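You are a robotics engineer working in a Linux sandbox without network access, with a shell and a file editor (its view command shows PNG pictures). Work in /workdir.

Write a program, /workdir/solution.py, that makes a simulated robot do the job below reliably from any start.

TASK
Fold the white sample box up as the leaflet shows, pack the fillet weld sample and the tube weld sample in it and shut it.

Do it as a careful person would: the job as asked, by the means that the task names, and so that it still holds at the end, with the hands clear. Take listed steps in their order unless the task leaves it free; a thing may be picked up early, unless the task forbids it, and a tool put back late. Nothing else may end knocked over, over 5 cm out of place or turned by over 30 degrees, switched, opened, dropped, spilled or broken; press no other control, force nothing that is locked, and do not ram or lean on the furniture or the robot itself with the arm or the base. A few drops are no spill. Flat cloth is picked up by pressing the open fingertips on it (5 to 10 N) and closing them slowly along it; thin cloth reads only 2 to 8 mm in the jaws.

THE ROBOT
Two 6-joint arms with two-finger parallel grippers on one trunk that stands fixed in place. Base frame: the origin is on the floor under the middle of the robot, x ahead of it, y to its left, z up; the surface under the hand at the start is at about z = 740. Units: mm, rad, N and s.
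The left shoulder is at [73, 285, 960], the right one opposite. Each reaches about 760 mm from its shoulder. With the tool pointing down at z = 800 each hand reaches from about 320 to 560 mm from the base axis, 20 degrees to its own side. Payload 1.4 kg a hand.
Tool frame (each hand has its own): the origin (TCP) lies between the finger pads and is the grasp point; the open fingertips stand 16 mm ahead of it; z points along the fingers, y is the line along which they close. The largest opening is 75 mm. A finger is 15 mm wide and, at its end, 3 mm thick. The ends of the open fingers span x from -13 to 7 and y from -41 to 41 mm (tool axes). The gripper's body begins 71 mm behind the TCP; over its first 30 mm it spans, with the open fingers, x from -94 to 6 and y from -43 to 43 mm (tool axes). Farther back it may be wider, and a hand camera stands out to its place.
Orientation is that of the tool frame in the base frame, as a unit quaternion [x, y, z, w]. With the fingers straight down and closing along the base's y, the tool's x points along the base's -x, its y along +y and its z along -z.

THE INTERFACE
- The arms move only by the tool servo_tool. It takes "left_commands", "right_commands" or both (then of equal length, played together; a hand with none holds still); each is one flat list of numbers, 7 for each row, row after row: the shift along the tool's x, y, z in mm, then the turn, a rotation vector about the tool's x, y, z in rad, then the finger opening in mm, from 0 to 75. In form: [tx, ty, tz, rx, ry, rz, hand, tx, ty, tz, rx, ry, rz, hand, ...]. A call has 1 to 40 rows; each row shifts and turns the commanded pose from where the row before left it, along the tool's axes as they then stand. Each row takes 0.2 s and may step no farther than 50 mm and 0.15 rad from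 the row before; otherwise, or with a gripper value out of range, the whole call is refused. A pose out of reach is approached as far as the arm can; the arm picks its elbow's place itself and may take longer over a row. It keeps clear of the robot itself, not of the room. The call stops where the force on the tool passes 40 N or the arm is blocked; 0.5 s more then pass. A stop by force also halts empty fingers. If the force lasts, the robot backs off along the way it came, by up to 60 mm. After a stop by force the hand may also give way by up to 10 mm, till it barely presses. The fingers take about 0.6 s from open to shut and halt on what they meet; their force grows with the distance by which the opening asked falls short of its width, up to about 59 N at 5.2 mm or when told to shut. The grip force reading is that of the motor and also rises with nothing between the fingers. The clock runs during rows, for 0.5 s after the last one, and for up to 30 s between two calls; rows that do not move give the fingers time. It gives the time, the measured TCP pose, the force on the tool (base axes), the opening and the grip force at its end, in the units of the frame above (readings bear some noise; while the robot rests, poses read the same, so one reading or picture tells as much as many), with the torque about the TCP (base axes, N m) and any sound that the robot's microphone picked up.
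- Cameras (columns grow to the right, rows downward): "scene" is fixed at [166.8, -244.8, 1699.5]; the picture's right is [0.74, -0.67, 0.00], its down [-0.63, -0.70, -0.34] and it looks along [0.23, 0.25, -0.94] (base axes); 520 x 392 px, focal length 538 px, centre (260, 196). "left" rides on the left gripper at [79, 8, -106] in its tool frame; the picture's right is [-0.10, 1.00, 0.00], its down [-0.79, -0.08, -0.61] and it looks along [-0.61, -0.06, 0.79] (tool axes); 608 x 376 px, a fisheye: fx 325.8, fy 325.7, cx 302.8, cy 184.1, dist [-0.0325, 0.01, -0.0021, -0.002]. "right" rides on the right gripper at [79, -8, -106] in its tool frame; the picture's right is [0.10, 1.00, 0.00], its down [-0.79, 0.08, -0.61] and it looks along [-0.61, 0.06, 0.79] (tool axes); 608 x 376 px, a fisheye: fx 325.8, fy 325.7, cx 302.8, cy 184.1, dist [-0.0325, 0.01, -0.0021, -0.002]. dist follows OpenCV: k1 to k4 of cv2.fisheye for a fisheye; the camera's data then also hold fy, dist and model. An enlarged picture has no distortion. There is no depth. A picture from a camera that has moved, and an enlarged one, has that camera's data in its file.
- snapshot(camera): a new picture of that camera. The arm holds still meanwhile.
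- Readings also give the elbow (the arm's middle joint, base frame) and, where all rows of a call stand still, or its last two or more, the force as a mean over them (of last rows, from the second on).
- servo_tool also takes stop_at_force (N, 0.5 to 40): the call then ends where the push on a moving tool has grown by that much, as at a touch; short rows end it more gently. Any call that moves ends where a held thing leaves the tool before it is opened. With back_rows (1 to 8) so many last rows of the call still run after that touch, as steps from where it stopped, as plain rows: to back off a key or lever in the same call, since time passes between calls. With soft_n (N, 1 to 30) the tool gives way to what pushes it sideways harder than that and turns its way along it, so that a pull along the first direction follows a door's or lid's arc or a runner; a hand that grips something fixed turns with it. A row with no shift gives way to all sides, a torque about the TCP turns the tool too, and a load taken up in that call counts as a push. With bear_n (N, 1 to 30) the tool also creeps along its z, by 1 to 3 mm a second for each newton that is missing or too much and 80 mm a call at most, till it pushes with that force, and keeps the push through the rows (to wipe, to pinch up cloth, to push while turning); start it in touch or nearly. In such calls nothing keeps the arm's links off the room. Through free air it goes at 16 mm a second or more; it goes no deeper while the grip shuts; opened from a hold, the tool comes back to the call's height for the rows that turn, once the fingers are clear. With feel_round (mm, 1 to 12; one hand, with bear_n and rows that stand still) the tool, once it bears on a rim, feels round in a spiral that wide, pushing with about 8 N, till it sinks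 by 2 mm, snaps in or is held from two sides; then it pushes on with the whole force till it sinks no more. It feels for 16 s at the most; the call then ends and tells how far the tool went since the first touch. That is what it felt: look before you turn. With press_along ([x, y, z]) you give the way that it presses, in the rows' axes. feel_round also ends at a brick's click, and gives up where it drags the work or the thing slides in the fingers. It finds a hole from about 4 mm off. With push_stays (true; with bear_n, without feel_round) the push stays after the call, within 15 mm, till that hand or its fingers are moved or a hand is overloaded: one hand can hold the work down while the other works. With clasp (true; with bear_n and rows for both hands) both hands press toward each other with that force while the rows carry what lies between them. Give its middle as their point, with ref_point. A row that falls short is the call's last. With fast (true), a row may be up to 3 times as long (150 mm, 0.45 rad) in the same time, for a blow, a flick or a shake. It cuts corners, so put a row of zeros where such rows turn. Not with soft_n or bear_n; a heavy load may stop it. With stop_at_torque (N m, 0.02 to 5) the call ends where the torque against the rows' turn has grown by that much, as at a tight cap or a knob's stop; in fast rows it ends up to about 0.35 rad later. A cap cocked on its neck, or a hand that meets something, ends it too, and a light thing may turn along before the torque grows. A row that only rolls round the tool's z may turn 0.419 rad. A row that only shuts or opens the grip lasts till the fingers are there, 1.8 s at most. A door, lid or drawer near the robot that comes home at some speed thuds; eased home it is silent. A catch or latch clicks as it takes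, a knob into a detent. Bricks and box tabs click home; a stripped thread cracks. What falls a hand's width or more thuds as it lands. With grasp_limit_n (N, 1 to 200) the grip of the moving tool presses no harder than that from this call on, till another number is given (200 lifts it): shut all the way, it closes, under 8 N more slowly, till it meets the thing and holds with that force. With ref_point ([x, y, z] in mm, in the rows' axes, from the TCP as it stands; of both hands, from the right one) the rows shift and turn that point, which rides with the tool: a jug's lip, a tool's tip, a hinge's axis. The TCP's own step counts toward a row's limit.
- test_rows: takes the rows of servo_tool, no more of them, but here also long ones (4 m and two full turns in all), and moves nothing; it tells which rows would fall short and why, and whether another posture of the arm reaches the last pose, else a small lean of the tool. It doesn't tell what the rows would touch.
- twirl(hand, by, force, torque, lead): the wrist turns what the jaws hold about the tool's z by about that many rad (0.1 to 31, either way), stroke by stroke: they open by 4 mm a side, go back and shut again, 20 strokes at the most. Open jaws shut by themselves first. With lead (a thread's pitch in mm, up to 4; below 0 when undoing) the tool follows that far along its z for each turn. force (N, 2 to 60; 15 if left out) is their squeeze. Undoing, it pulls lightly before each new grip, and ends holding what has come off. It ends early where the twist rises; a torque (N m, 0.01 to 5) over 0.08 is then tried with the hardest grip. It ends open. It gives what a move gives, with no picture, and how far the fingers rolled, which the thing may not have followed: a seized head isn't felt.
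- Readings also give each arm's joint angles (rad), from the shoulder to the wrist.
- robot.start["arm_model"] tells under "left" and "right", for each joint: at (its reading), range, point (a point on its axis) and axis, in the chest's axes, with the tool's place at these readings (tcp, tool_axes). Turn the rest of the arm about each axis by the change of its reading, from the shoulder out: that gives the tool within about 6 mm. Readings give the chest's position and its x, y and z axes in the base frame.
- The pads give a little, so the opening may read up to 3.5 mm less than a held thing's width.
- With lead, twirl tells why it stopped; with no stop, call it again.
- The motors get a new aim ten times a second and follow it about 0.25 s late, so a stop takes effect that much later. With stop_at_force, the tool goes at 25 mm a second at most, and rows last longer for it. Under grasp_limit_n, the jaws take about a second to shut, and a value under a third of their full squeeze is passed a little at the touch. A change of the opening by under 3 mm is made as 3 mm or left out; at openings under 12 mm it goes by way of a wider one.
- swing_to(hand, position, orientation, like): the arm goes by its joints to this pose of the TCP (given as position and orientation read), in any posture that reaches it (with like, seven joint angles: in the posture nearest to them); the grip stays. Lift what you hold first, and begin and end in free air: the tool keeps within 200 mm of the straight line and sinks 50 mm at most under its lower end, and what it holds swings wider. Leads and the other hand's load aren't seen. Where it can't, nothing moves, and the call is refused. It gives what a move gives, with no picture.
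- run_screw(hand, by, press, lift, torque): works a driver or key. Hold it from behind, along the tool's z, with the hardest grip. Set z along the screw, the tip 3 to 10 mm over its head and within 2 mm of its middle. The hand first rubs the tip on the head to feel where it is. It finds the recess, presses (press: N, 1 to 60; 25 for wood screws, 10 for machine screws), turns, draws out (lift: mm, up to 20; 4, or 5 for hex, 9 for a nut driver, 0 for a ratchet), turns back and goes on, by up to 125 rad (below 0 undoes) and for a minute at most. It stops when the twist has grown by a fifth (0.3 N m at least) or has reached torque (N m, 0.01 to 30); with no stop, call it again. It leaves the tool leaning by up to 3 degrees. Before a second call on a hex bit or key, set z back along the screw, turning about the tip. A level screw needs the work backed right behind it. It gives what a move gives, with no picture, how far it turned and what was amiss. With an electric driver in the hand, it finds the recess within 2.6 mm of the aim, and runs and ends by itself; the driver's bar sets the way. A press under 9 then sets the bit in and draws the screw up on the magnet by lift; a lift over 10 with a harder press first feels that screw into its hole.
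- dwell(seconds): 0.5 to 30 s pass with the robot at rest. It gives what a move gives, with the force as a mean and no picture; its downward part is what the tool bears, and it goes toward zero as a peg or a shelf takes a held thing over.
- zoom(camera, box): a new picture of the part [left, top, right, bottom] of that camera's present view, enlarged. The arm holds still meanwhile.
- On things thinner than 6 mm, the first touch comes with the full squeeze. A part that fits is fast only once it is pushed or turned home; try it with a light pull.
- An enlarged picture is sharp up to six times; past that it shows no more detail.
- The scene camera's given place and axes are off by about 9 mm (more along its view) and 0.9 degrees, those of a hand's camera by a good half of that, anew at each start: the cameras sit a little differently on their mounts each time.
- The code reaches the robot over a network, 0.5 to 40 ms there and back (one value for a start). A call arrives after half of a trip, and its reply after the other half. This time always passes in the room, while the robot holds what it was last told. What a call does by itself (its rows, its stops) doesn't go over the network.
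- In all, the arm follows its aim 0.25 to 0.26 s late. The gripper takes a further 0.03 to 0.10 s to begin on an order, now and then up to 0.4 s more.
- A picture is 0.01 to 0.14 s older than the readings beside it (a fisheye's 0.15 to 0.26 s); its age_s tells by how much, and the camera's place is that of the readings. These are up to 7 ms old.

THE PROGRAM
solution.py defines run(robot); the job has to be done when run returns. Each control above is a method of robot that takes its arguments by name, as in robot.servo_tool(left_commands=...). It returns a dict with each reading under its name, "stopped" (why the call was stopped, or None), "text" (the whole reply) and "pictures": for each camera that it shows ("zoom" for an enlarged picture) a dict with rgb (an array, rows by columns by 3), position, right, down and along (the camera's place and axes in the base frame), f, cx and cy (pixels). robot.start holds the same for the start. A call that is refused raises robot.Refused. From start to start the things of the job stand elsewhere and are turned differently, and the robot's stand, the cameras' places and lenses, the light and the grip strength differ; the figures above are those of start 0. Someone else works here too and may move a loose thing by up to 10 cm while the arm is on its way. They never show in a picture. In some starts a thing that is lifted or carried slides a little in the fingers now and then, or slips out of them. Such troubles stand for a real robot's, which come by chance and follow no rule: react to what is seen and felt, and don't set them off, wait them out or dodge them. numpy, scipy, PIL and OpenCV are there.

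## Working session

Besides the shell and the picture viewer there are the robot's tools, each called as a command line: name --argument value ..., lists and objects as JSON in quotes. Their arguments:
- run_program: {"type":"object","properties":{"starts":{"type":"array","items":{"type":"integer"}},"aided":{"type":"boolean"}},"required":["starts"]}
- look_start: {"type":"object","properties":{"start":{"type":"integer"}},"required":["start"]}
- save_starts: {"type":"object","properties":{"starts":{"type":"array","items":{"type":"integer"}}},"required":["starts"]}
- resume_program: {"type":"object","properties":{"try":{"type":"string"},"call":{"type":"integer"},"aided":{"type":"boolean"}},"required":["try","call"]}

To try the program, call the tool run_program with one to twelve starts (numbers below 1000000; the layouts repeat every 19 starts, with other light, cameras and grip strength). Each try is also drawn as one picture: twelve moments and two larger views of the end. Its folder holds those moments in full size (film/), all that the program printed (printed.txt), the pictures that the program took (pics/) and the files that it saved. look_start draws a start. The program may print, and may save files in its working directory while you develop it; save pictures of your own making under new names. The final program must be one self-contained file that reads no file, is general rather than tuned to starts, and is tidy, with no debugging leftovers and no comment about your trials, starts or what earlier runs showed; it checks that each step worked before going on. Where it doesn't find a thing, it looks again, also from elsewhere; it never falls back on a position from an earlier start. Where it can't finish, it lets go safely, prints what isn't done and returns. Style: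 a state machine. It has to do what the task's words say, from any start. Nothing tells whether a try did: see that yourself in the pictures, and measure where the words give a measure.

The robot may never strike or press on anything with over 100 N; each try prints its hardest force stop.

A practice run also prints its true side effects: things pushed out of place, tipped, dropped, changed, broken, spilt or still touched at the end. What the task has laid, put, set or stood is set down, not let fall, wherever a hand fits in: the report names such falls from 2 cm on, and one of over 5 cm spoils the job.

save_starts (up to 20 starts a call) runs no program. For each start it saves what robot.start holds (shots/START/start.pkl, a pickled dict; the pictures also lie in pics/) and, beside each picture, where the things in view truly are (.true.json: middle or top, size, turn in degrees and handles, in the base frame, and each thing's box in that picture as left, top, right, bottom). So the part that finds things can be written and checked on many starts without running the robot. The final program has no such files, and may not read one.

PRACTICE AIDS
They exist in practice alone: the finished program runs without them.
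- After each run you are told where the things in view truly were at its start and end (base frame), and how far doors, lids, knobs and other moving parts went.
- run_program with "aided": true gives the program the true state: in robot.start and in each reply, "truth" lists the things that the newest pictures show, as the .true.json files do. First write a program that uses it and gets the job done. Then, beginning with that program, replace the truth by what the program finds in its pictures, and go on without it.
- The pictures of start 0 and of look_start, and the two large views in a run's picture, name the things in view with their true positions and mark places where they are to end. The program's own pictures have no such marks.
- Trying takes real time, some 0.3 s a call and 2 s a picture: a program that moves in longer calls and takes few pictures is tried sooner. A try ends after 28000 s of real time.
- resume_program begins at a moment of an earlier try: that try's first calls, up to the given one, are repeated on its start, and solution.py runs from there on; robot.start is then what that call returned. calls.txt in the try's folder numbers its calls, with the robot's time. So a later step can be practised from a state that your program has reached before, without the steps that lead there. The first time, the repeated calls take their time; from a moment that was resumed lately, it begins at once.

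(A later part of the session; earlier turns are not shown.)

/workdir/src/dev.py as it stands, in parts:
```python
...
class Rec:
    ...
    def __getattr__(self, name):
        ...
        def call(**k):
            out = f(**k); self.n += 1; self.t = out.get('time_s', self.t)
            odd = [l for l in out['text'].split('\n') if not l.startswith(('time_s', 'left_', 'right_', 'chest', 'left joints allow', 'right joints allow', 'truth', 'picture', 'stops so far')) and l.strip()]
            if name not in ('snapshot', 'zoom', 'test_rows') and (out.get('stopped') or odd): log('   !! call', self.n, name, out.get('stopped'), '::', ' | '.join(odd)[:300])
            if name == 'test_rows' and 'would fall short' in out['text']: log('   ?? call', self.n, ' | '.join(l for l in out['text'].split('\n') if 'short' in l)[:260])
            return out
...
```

```bash
cd /workdir && sed -i "s/'truth', 'picture', 'stops so far')/'truth', 'picture', 'stops so far', 'head pan')/" src/dev.py && sed -i '/head pan/{/stopped\|heard/!d}' runs/101_start33/log.txt; for s in 28 29 30; do echo == $s; awk '/STATE.*pack/{p=1} /STATE.*wing/{p=0} p' runs/101_start$s/log.txt | grep -av '^  look [0-9]' | cut -c1-170; done; awk '$1>=451 && $1<=458' runs/101_start28/calls.txt | tr '\n' ';'; echo; awk '$1>=426 && $1<=441' runs/101_start29/calls.txt | tr '\n' ';'; echo; awk '$1>=484 && $1<=496' runs/101_start30/calls.txt | tr '\n' ';'; ls runs/101_start28
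```

```text
== 28
STATE 417 t787 cpu151 pack
  look   spot  fil/fil [0 1] 1 | loose 2
  look   spot  fil/fil [0 2] 1 | loose 1
  look   spot  fil/fil [-2  1] 1 | loose 1
  look   spot  fil/fil [-3  1] 1 | loose 1
STATE 447 t834 cpu155 pack
  look   spot  tub/tub [-2 -1] -0 | loose 1
   !! call 456 servo_tool stopped in row 8 (right hand): the held thing left the tool; the commanded pose is now the measured one :: stopped in row 8 (right hand): the he
  look   spot  fil/fil [-4  2] 1 | loose 0
  look   spot  tub/tub [-2  1] 0 | loose 1
STATE 464 t857 cpu157 pack
  look   spot  tub/tub [-3  2] 0 | loose 1
  look   spot  tub/tub [-6  3] 1 fil/fil [-5  2] 1 | loose 0
== 29
STATE 420 t777 cpu116 pack
  look   spot  fil/fil [ 8 -3] -1 | loose 2
   !! call 434 servo_tool stopped in row 3 (right hand): the held thing left the tool; the commanded pose is now the measured one :: stopped in row 3 (right hand): the he
  look   spot  fil/tub [  6 -16] -0 fil/fil [ 8 -2] -2 | loose 1
STATE 451 t824 cpu119 pack
  look   spot  tub/tub [ 4 -3] -0 | loose 1
  look   spot  fil/fil [7 0] -2 | loose 0
  look   spot  tub/tub [8 0] -0 | loose 0
  look   spot  tub/tub [ 7 -3] -0 | loose 0
  look   spot  tub/tub [ 7 -3] -0 | loose 0
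== 30
STATE 478 t950 cpu190 pack
  look   spot  fil/fil [6 4] 2 | loose 2
   !! call 492 servo_tool stopped in row 3 (right hand): the held thing left the tool; the commanded pose is now the measured one :: stopped in row 3 (right hand): the he
  look   spot  fil/fil [6 1] 1 tub/tub [1 4] 2 | loose 2
STATE 497 t978 cpu193 pack
  look   spot  fil/fil [ 4 -1] 1 | loose 2
  look   spot  fil/fil [4 3] 0 | loose 1
  look   spot  fil/fil [2 3] 0 fil/tub [ 16 -13] -0 | loose 1
  look   spot  tub/tub [3 7] 2 | loose 1
  look   spot  fil/fil [ 8 26] -2 | loose 1
STATE 521 t1011 cpu198 pack
  look   spot  tub/tub [5 3] 1 | loose 1
  look   spot  fil/fil [4 1] 0 | loose 0
451 841.7 s servo_tool;452 842.9 s servo_tool;453 843.8 s servo_tool;454 845.3 s servo_tool;455 847.9 s servo_tool;456 850.1 s servo_tool;457 851.0 s servo_tool;458 851.1 s test_rows;
426 789.9 s test_rows;427 792.8 s servo_tool;428 792.9 s snapshot;429 794.9 s servo_tool;430 795.8 s servo_tool;431 796.7 s servo_tool;432 797.6 s servo_tool;433 799.2 s servo_tool;434 800.5 s servo_tool;435 803.2 s servo_tool;436 805.4 s servo_tool;437 805.4 s test_rows;438 810.0 s servo_tool;439 810.0 s snapshot;440 813.2 s servo_tool;441 816.1 s servo_tool;
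484 962.3 s test_rows;485 964.2 s servo_tool;486 964.2 s snapshot;487 966.5 s servo_tool;488 967.4 s servo_tool;489 968.4 s servo_tool;490 969.9 s servo_tool;491 972.4 s servo_tool;492 973.5 s servo_tool;493 975.5 s servo_tool;494 975.5 s test_rows;495 978.2 s servo_tool;496 978.3 s snapshot;calls.txt
ck_0.pkl
ck_108.pkl
ck_156.pkl
ck_183.pkl
ck_195.pkl
ck_202.pkl
ck_214.pkl
ck_231.pkl
ck_243.pkl
ck_268.pkl
ck_280.pkl
ck_310.pkl
ck_347.pkl
ck_35.pkl
ck_375.pkl
ck_417.pkl
ck_447.pkl
ck_464.pkl
ck_479.pkl
ck_515.pkl
ck_559.pkl
ck_597.pkl
ck_619.pkl
ck_635.pkl
ck_666.pkl
ck_81.pkl
ck_end.pkl
d005_scene.pkl
d008_left.pkl
d011_left.pkl
d014_left.pkl
d017_left.pkl
d018_scene.pkl
d023_right.pkl
d026_right.pkl
d029_right.pkl
d032_right.pkl
d033_scene.pkl
d038_left.pkl
d044_left.pkl
d047_left.pkl
d052_right.pkl
d075_right.pkl
d078_right.pkl
d081_right.pkl
d084_right.pkl
d105_right.pkl
d108_right.pkl
d114_left.pkl
d119_left.pkl
d124_right.pkl
d129_left.pkl
d153_left.pkl
d156_left.pkl
d164_left.pkl
d169_left.pkl
d174_right.pkl
d179_left.pkl
d183_left.pkl
d186_left.pkl
d195_left.pkl
d198_left.pkl
d202_left.pkl
d205_left.pkl
d214_left.pkl
d222_left.pkl
d227_right.pkl
d231_right.pkl
d234_right.pkl
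d243_right.pkl
d251_right.pkl
d256_right.pkl
d259_right.pkl
d264_left.pkl
d268_left.pkl
d271_left.pkl
d280_left.pkl
d288_left.pkl
d293_right.pkl
d310_right.pkl
d318_right.pkl
d323_left.pkl
d330_right.pkl
d333_right.pkl
d336_right.pkl
d339_right.pkl
d344_left.pkl
d347_left.pkl
d355_left.pkl
d360_right.pkl
d363_right.pkl
d366_right.pkl
d369_right.pkl
d372_right.pkl
d375_right.pkl
d383_left.pkl
d388_right.pkl
d425_right.pkl
d435_right.pkl
d438_right.pkl
d441_right.pkl
d444_right.pkl
d447_right.pkl
d450_right.pkl
d460_right.pkl
d461_right.pkl
d464_right.pkl
d467_right.pkl
d476_right.pkl
d479_right.pkl
d482_right.pkl
d487_right.pkl
d490_right.pkl
d495_left.pkl
d515_left.pkl
d521_right.pkl
d526_right.pkl
d529_right.pkl
d534_left.pkl
d559_left.pkl
d565_right.pkl
d570_right.pkl
d573_right.pkl
d578_left.pkl
d597_left.pkl
d603_right.pkl
d608_left.pkl
d619_left.pkl
d622_left.pkl
d635_left.pkl
d638_left.pkl
d662_scene.pkl
d663_left.pkl
d666_left.pkl
d669_right.pkl
d672_right.pkl
film
film.png
log.txt
pics
printed.txt
solution.py
```

```bash
cd /workdir && ls && wc -l src/*.py && cat mk.sh
```

```text
exp1.py
exp10.py
exp11.py
exp12.py
exp13.py
exp14.py
exp15.py
exp16.py
exp17.py
exp18.py
exp19.py
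exp2.py
exp20.py
exp21.py
exp3.py
exp4.py
exp5.py
exp6.py
exp7.py
exp8.py
exp9.py
fake.py
fing.py
geo.py
last.sh
layouts.txt
lg.sh
mk.sh
mont.py
off.py
p1.py
p2.py
p3.py
p4.py
patch.py
pics
pv.py
rect.py
rect2.py
runs
shots
sm.sh
solution.py
src
src_bak_066
src_bak_069
src_bak_071
src_bak_077
src_bak_083
src_bak_087
src_bak_100
start0
t1.py
t10.py
t11.py
t12.py
t13.py
t14.py
t15.py
t16.py
t17.py
t18.py
t19.py
t2.py
t20.py
t21.py
t22.py
t3.py
t30.py
t31.py
t32.py
t33.py
t34.py
t35.py
t36.py
t4.py
t40.py
t41.py
t42.py
t43.py
t5.py
t50.py
t51.py
t52.py
t53.py
t54.py
t55.py
t56.py
t57.py
t58.py
t59.py
t6.py
t7.py
t8.py
t9.py
tmp
top.py
viz.py
why.py
   130 src/a_base.py
   199 src/b_rig.py
    88 src/c_model.py
   235 src/d_fit.py
   171 src/dev.py
   125 src/e_table.py
   383 src/e_world.py
   123 src/f_plan.py
   583 src/g_crew.py
   297 src/h_strokes.py
   106 src/i_pack.py
   103 src/j_steps.py
   221 src/k_task.py
     7 src/l_run.py
  2771 total
#!/bin/bash
cd /workdir; cat src/[a-y]_*.py src/dev.py "$@" > solution.py; echo "run = guard(run)" >> solution.py; python3 -c "import ast;ast.parse(open('solution.py').read())"
```

```bash
cd /workdir && cat src/k_task.py src/l_run.py src/i_pack.py
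```

```text
MOST_TRIES = collections.defaultdict(lambda: 6, survey=7, inspect=150, pack=10)
MOST_MISHAPS = 5  # In a row.


class Task:
    """The state machine: each state is a method, and the next one follows from what was last seen."""

    def __init__(self, crew):
        self.crew, self.world, self.rig = crew, crew.world, crew.rig
        self.tries, self.put_off = collections.Counter(), set()
        self.locked, self.checked = False, False

    def next_state(self):
        if not self.world.found:
            return self.survey,
        if self.world.unclear:
            return self.inspect,
        due = self.due()
        return next((state for state in due if state not in self.put_off), (self.survey,)) if due else None

    def due(self):
        """The states that could come next, in the leaflet's order."""
        world, angles = self.world, self.world.angles
        turned = angles['back'] + angles['lid']
        if turned > 172:
            return [] if self.checked else [(self.check_lid,)]
        if turned > 30:
            return [(self.shut_lid,)]
        if sides := self.sides_due():
            return sides
        ears = self.ears_due()
        if not self.locked:
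            return ears + self.front_due() * all(state[1] in BACK_EARS for state in ears)
        if len(world.packed) < len(KINDS):
            return ears + [(self.pack,) if world.loose else (self.survey,)]
        flaps = [(self.fold, flap) for flap, least in ((WINGS[0], 84), (WINGS[1], 84), (TUCK, 60))
                 if angles[flap.crease] < least - 2 * self.tries[self.fold, flap]]
        return ears + flaps or [(self.raise_lid,) if lid_corner(angles)[2] < 22 else (self.shut_lid,)]

    def sides_due(self):
        angles, states = self.world.angles, []
        for side in SIDES:
            bare = max(angles[ear] for ear in side.panels[1:]) < 20
            if angles[side.crease] < (88 - 2 * self.tries[self.fold_side, side] if bare else 65):
                states.append((self.fold_side, side))
        return states

    def ears_due(self):
        angles, states = self.world.angles, []
        for ear in BACK_EARS + FRONT_EARS * (not self.locked):
            if angles[ear.name] < 42:
                states.append((self.turn_ear, ear))
            elif angles[ear.name] < 87 - self.tries[self.squash_ear, ear]:
                states.append((self.squash_ear, ear))
        return states

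    def front_due(self):
        angles = self.world.angles
        if angles['front'] < 15:
            return [(self.fold, FRONT)]
        return [(self.nudge, side) for side in SIDES if angles[side.crease] < 85
                and self.tries[self.nudge, side] <= self.tries[self.roll_front,]] + [(self.roll_front,)]

    def survey(self):
        """Looks the table over with the fixed camera and with both hands, and the box from near by."""
        crew, world = self.crew, self.world
        crew.release()
        if self.tries[self.survey,] > 1 and not world.found:
            world.nudged(60.0, 20.0)
        for hand in HANDS:
            crew.withdraw(hand)
        self.glance('scene')
        for hand in HANDS:
            for T in LOOKOUTS[hand]:
                rows = crew.route(hand, T, 75.0)[1]
                if rows:
                    crew.follow(hand, rows)
                    self.glance(hand)
            if world.found:
                any(crew.looks(hand, here=False))
            self.glance('scene')
            crew.withdraw(hand)
        world.table.wall_in(np.array([ROOT * [1, SIDE[hand], 1] for hand in HANDS] + [T[:3, 3] for T in STANDBY.values()]))

    def glance(self, camera):
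        self.world.look(camera)
        if self.world.found:
            self.world.spot(camera, survey=True)

    def inspect(self):
        self.crew.inspect(self.crew.worker)
        if self.world.loose:
            self.world.spot(self.crew.worker)

    def fold(self, flap):
        start = self.world.angles[flap.crease]
        if math.radians(start) * flap.places[0][1] < 12:
            done = lift(self.crew, flap.lift_job())
        else:
            done = push(self.crew, flap.push_job(start))
        self.world.expect(flap.crease, rest_after(flap.top) if done else start, 30.0)
        if flap is FRONT:
            for crease in ('top', 'inner'):
                self.world.bent(crease, 2.0)
        return done

    def fold_side(self, side):
        if self.fold(side):
            for ear in side.panels[1:]:
                self.world.expect(ear, -25.0, 20.0)

    def nudge(self, side):
        play(self.crew, side.nudge_job(self.world.angles[side.crease]))
        self.world.bent(side.crease, 4.0)

    def turn_ear(self, ear):
        play(self.crew, ear.turn_job(self.world.angles))
        self.world.expect(ear.name, 60.0, 30.0)
        self.world.bent(ear.wall, 3.0)

    def squash_ear(self, ear):
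        squash(self.crew, ear.squash_job(self.world.angles))
        self.world.expect(ear.name, 90.0, 30.0)
        self.world.bent(ear.wall, 3.0)

    def roll_front(self):
        world, angles = self.world, self.world.angles
        self.locked = roll(self.crew, roll_job(angles['front'], angles['top'] + angles['inner']))
        if self.locked:
            for crease, angle in zip(ROLL, (90.0, 86.0, 94.0, 90.0, 90.0)):
                world.expect(crease, angle, 1.5)
        else:
            for crease, angle in zip(ROLL, (52.0, 45.0, 45.0)):
                world.expect(crease, angle, 30.0)
        for side in SIDES:
            world.expect(side.crease, *(89.5, 0.5) if self.locked else (angles[side.crease], 4.0))

    def pack(self):
        crew, world = self.crew, self.world
        crew.release()
        thing = min(world.loose[:len(KINDS) - len(world.packed)], key=lambda thing: KINDS.index(thing.kind))
        plan = plan_carry(crew, thing)
        if plan is None:
            raise NoRoom(f'no hand can pack the {thing.kind.name}')
        hand, wide = plan.hand, PICK_OPENING
        crew.withdraw(OTHER[hand])
        crew.travel(hand, hovering(thing.T @ plan.pick, SIGHT_HEIGHT), wide)
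        there, seen = self.rig.goal[hand], sight(crew, hand, thing)
        if seen and np.linalg.norm(Sample(thing.kind, seen.T).points() - thing.points(), axis=1).max() > 25:
            return
        world.loose = [other for other in world.loose if other.distance(seen or thing) > 1]
        if seen is None:
            return
        if self.rig.goal[hand] is not there:
            crew.travel(hand, hovering(seen.T @ plan.pick, SIGHT_HEIGHT), wide)
        if carry(crew, seen, plan):
            world.packed.append(plan.packed)
            seen = sight(crew, hand, plan.packed.moved(world.box))
            if seen and seen.distance(plan.packed.moved(world.box)) < 40:
                world.packed[-1] = Sample(thing.kind, inv(world.box) @ seen.T)
        else:
            sight(crew, hand, seen)

    def raise_lid(self):
        lift(self.crew, raise_job())
        for crease in ('back', 'lid'):
            self.world.expect(crease, 5.0, 30.0)

    def shut_lid(self):
        crew, world = self.crew, self.world
        world.gaping = False
        inside = shut(crew, close_job(world.angles['back'], world.angles['lid']))
        for crease in LID_PANELS[2:]:
            world.expect(crease, 88.0 if inside else world.angles[crease], 1.5)
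        world.nudged(10.0, 3.0)
        for crease in ('back', 'lid'):
            world.expect(crease, 90.0 if inside else 50.0, 100.0)
        for hand in (crew.worker, OTHER[crew.worker]):
            crew.withdraw(hand)
        world.look('scene')

    def check_lid(self):
        """Looks down on the box from two places: an open one has much the same outline, but shows the samples."""
        crew, world, clear = self.crew, self.world, 0
        crew.worker = min(HANDS, key=lambda hand: np.linalg.norm(world.box[:3, 3] - STANDBY[hand][:3, 3]))
        for fits in crew.looks(crew.worker, apply(world.box, RIM * UP), here=False):
            if any(world.in_box(thing) for thing in world.spot(crew.worker)):
                world.gaping = True
                for crease in ('back', 'lid'):
                    world.expect(crease, 20.0, 100.0)
                break
            if (clear := clear + fits) == 2:
                break
        self.checked = clear > 0 and not world.gaping and world.angles['back'] + world.angles['lid'] > 172

    def step(self, action, *things):
        action(*things)

    def run(self):
        """Goes from state to state; returns what kept it from finishing, or None."""
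        mishaps = []
        while state := self.next_state():
            name = state[0].__name__
            self.tries[state] += 1
            if self.tries[state] > MOST_TRIES[name] or len(mishaps) > MOST_MISHAPS:
                return f'{name.replace("_", " ")} failed' + ''.join(f' ({mishap})' for mishap in mishaps[-1:])
            try:
                self.step(*state)
                self.crew.worked = []
                if name != 'inspect':
                    mishaps, self.put_off = [], set()
            except NoRoom as trouble:
                mishaps.append(trouble)
                self.tries[state] -= 1
                self.put_off.add(state)
            except (Trouble, self.rig.robot.Refused) as trouble:
                mishaps.append(trouble)
                self.crew.back_off()
        return None


def run(robot):
    crew = Crew(World(Rig(robot)))
    undone = Task(crew).run()
    crew.retire()
    print(f'Not done: {undone}.' if undone else 'The box is folded, packed and shut.')


# Places (x, y, turn) in the box; the first two go together, and so do the last two.
BERTHS = [(0, -32, 0), (0, 40, 0), (-34, 8, 90), (34, 8, 90)]
CARRY_HEIGHT, SIGHT_HEIGHT, PICK_OPENING = 95.0, 85.0, 50.0


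def grip(kind, finger, slant, lean=0.0, skew=0.0):
    """The tool's pose in a sample's frame, with the fingers' lowest corner just clear of what is under them."""
    R = about(UP, skew) @ about(LENGTHWISE, lean) @ about(CROSSWISE, slant) @ aim(-UP, finger * CROSSWISE)
    T = finger_at(np.zeros(3), R)
    ends = np.vstack([(FINGER_END + [0, kind.thickness / 2 + 6, 0]) * [1, s, 1] for s in (1, -1)])
    return pose(p=(kind.clearance - apply(T, ends)[:, 2].min()) * UP) @ T


def about_end(kind, tilt, lean):
    """A sample tipped along and across its length, resting on its lowest edge."""
    rise = kind.size[:2] / 2 @ np.abs(np.sin(np.radians([tilt, lean])))
    return pose(about(CROSSWISE, tilt) @ about(LENGTHWISE, lean), rise * UP)


class Carry:
    """A way to pack a sample: the hand, its grip in the sample's frame, its pose in the box frame, and where the sample then lies."""

    def __init__(self, hand, pick, place, packed):
        self.hand, self.pick, self.place, self.packed = hand, pick, place, packed


def plan_carry(crew, thing):
    """The easiest way to take a sample to a free berth; None if there is none."""
    world, card, kind = crew.world, crew.card(), thing.kind
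    others = [other.moved(world.box) for other in world.packed] + [other for other in world.loose if other is not thing]
    others = np.vstack([world.table.obstacles] + [other.points() for other in others])
    berths = [Sample(kind, on_table(x, y, turn + flip, CARD)) for x, y, turn in BERTHS for flip in (0, 180)]
    berths = [b for b in berths if np.linalg.norm(b.moved(world.box).points()[:, None, :2] - others[:, :2], axis=-1).min(initial=99) > 14]
    grips = list(itertools.product((1, -1), range(-40, 41, 10)))
    turns = list(itertools.product((0, 12, -12, 24, -24), (0, 14, -14, 28, -28)))
    picks = np.array([[grip(kind, *one, *turn) for turn in turns] for one in grips])
    pick_cost = np.array([[(slant / 20) ** 2 + (lean / 8) ** 2 + (skew / 10) ** 2 for lean, skew in turns] for _, slant in grips])
    ends = list(itertools.product(berths, (0, 10, -10), (0, 10, -10)))
    sets = np.array([[berth.T @ about_end(kind, tilt, lean) @ grip(kind, *one) for berth, tilt, lean in ends] for one in grips])
    set_cost = np.array([(tilt / 5) ** 2 + (lean / 5) ** 2 for _, tilt, lean in ends])

    def room(hand, T, opening, height):
        flat = T.reshape(-1, 4, 4)
        stops = [Poses(world, hand, hovering(flat, h), opening, NO_PUSH) for h in (0, height)]
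        gaps = [np.minimum.reduce([p.room, p.gap_to(card, 6), p.gap_to(others, 8)]) for p in stops]
        return np.minimum(*gaps).reshape(T.shape[:2])

    best = (np.inf, None)
    for hand in HANDS if berths else ():
        taking = pick_cost + tightness(room(hand, thing.T @ picks, PICK_OPENING, SIGHT_HEIGHT))
        if np.isfinite(taking).any():
            setting = set_cost + tightness(room(hand, world.box @ sets, kind.thickness + 14, CARRY_HEIGHT))
            total = taking.min(1) + setting.min(1)
            g = total.argmin()
            if total[g] < best[0]:
                k = setting[g].argmin()
                best = (total[g], Carry(hand, picks[g, taking[g].argmin()], sets[g, k], ends[k][0]))
    return best[1]


def sight(crew, hand, thing):
    """The sample as a hand's camera now finds it, turned the same way round; None if it is nowhere near."""
    for _ in crew.looks(hand, thing.T[:3, 3]):
        found = [new for new in crew.world.spot(hand) if new.distance(thing) < 130 and new.score > 0.7]
        if found:
            new = min(found, key=thing.distance)
            new.T = new.T @ on_table(0, 0, 180 * (new.T[:3, 0] @ thing.T[:3, 0] < 0))
            return new
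    return None


def carry(crew, thing, plan):
    """Grips a sample and sets it down in the box; True if it was still held when it got there."""
    world, rig, hand, wide, T = crew.world, crew.rig, plan.hand, PICK_OPENING, thing.T @ plan.pick

    def go(*ways, **options):
        return rig.move(hand, *[Way(world.reading_for(hand, w.T), w.opening, w.push, w.pace) for w in ways], **options)

    def holding():
        return 1.0 < rig.width[hand] < 42

    def set_down(T):
        go(Way(hovering(T, 10), 0.0, UP, 14), Way(T, 0.0, -2 * UP, 3), rest=2)
        held, loose = holding(), rig.width[hand] + 15
        go(Way(T, loose, pace=4), Way(T, loose), Way(hovering(T, CARRY_HEIGHT), loose, pace=14))
        return held

    go(Way(hovering(T, 22), wide, pace=16))
    rig.settle(hand)
    go(Way(T, wide, pace=6))
    go(Way(T, 0.0, pace=6), rest=4)
    if not holding():
        go(Way(T, wide, pace=8), Way(hovering(T, SIGHT_HEIGHT), wide, pace=16))
        return False
    go(Way(hovering(T, 10), 0.0, UP, 6), Way(hovering(T, SIGHT_HEIGHT), 0.0, UP, 16))
    try:
        crew.travel(hand, world.box @ hovering(plan.place, CARRY_HEIGHT), 0.0)
    except Trouble:
        if holding():
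            crew.travel(hand, hovering(T, SIGHT_HEIGHT), 0.0)
            set_down(T)
        return False
    world.look(hand)
    return holding() and set_down(world.box @ plan.place)
```

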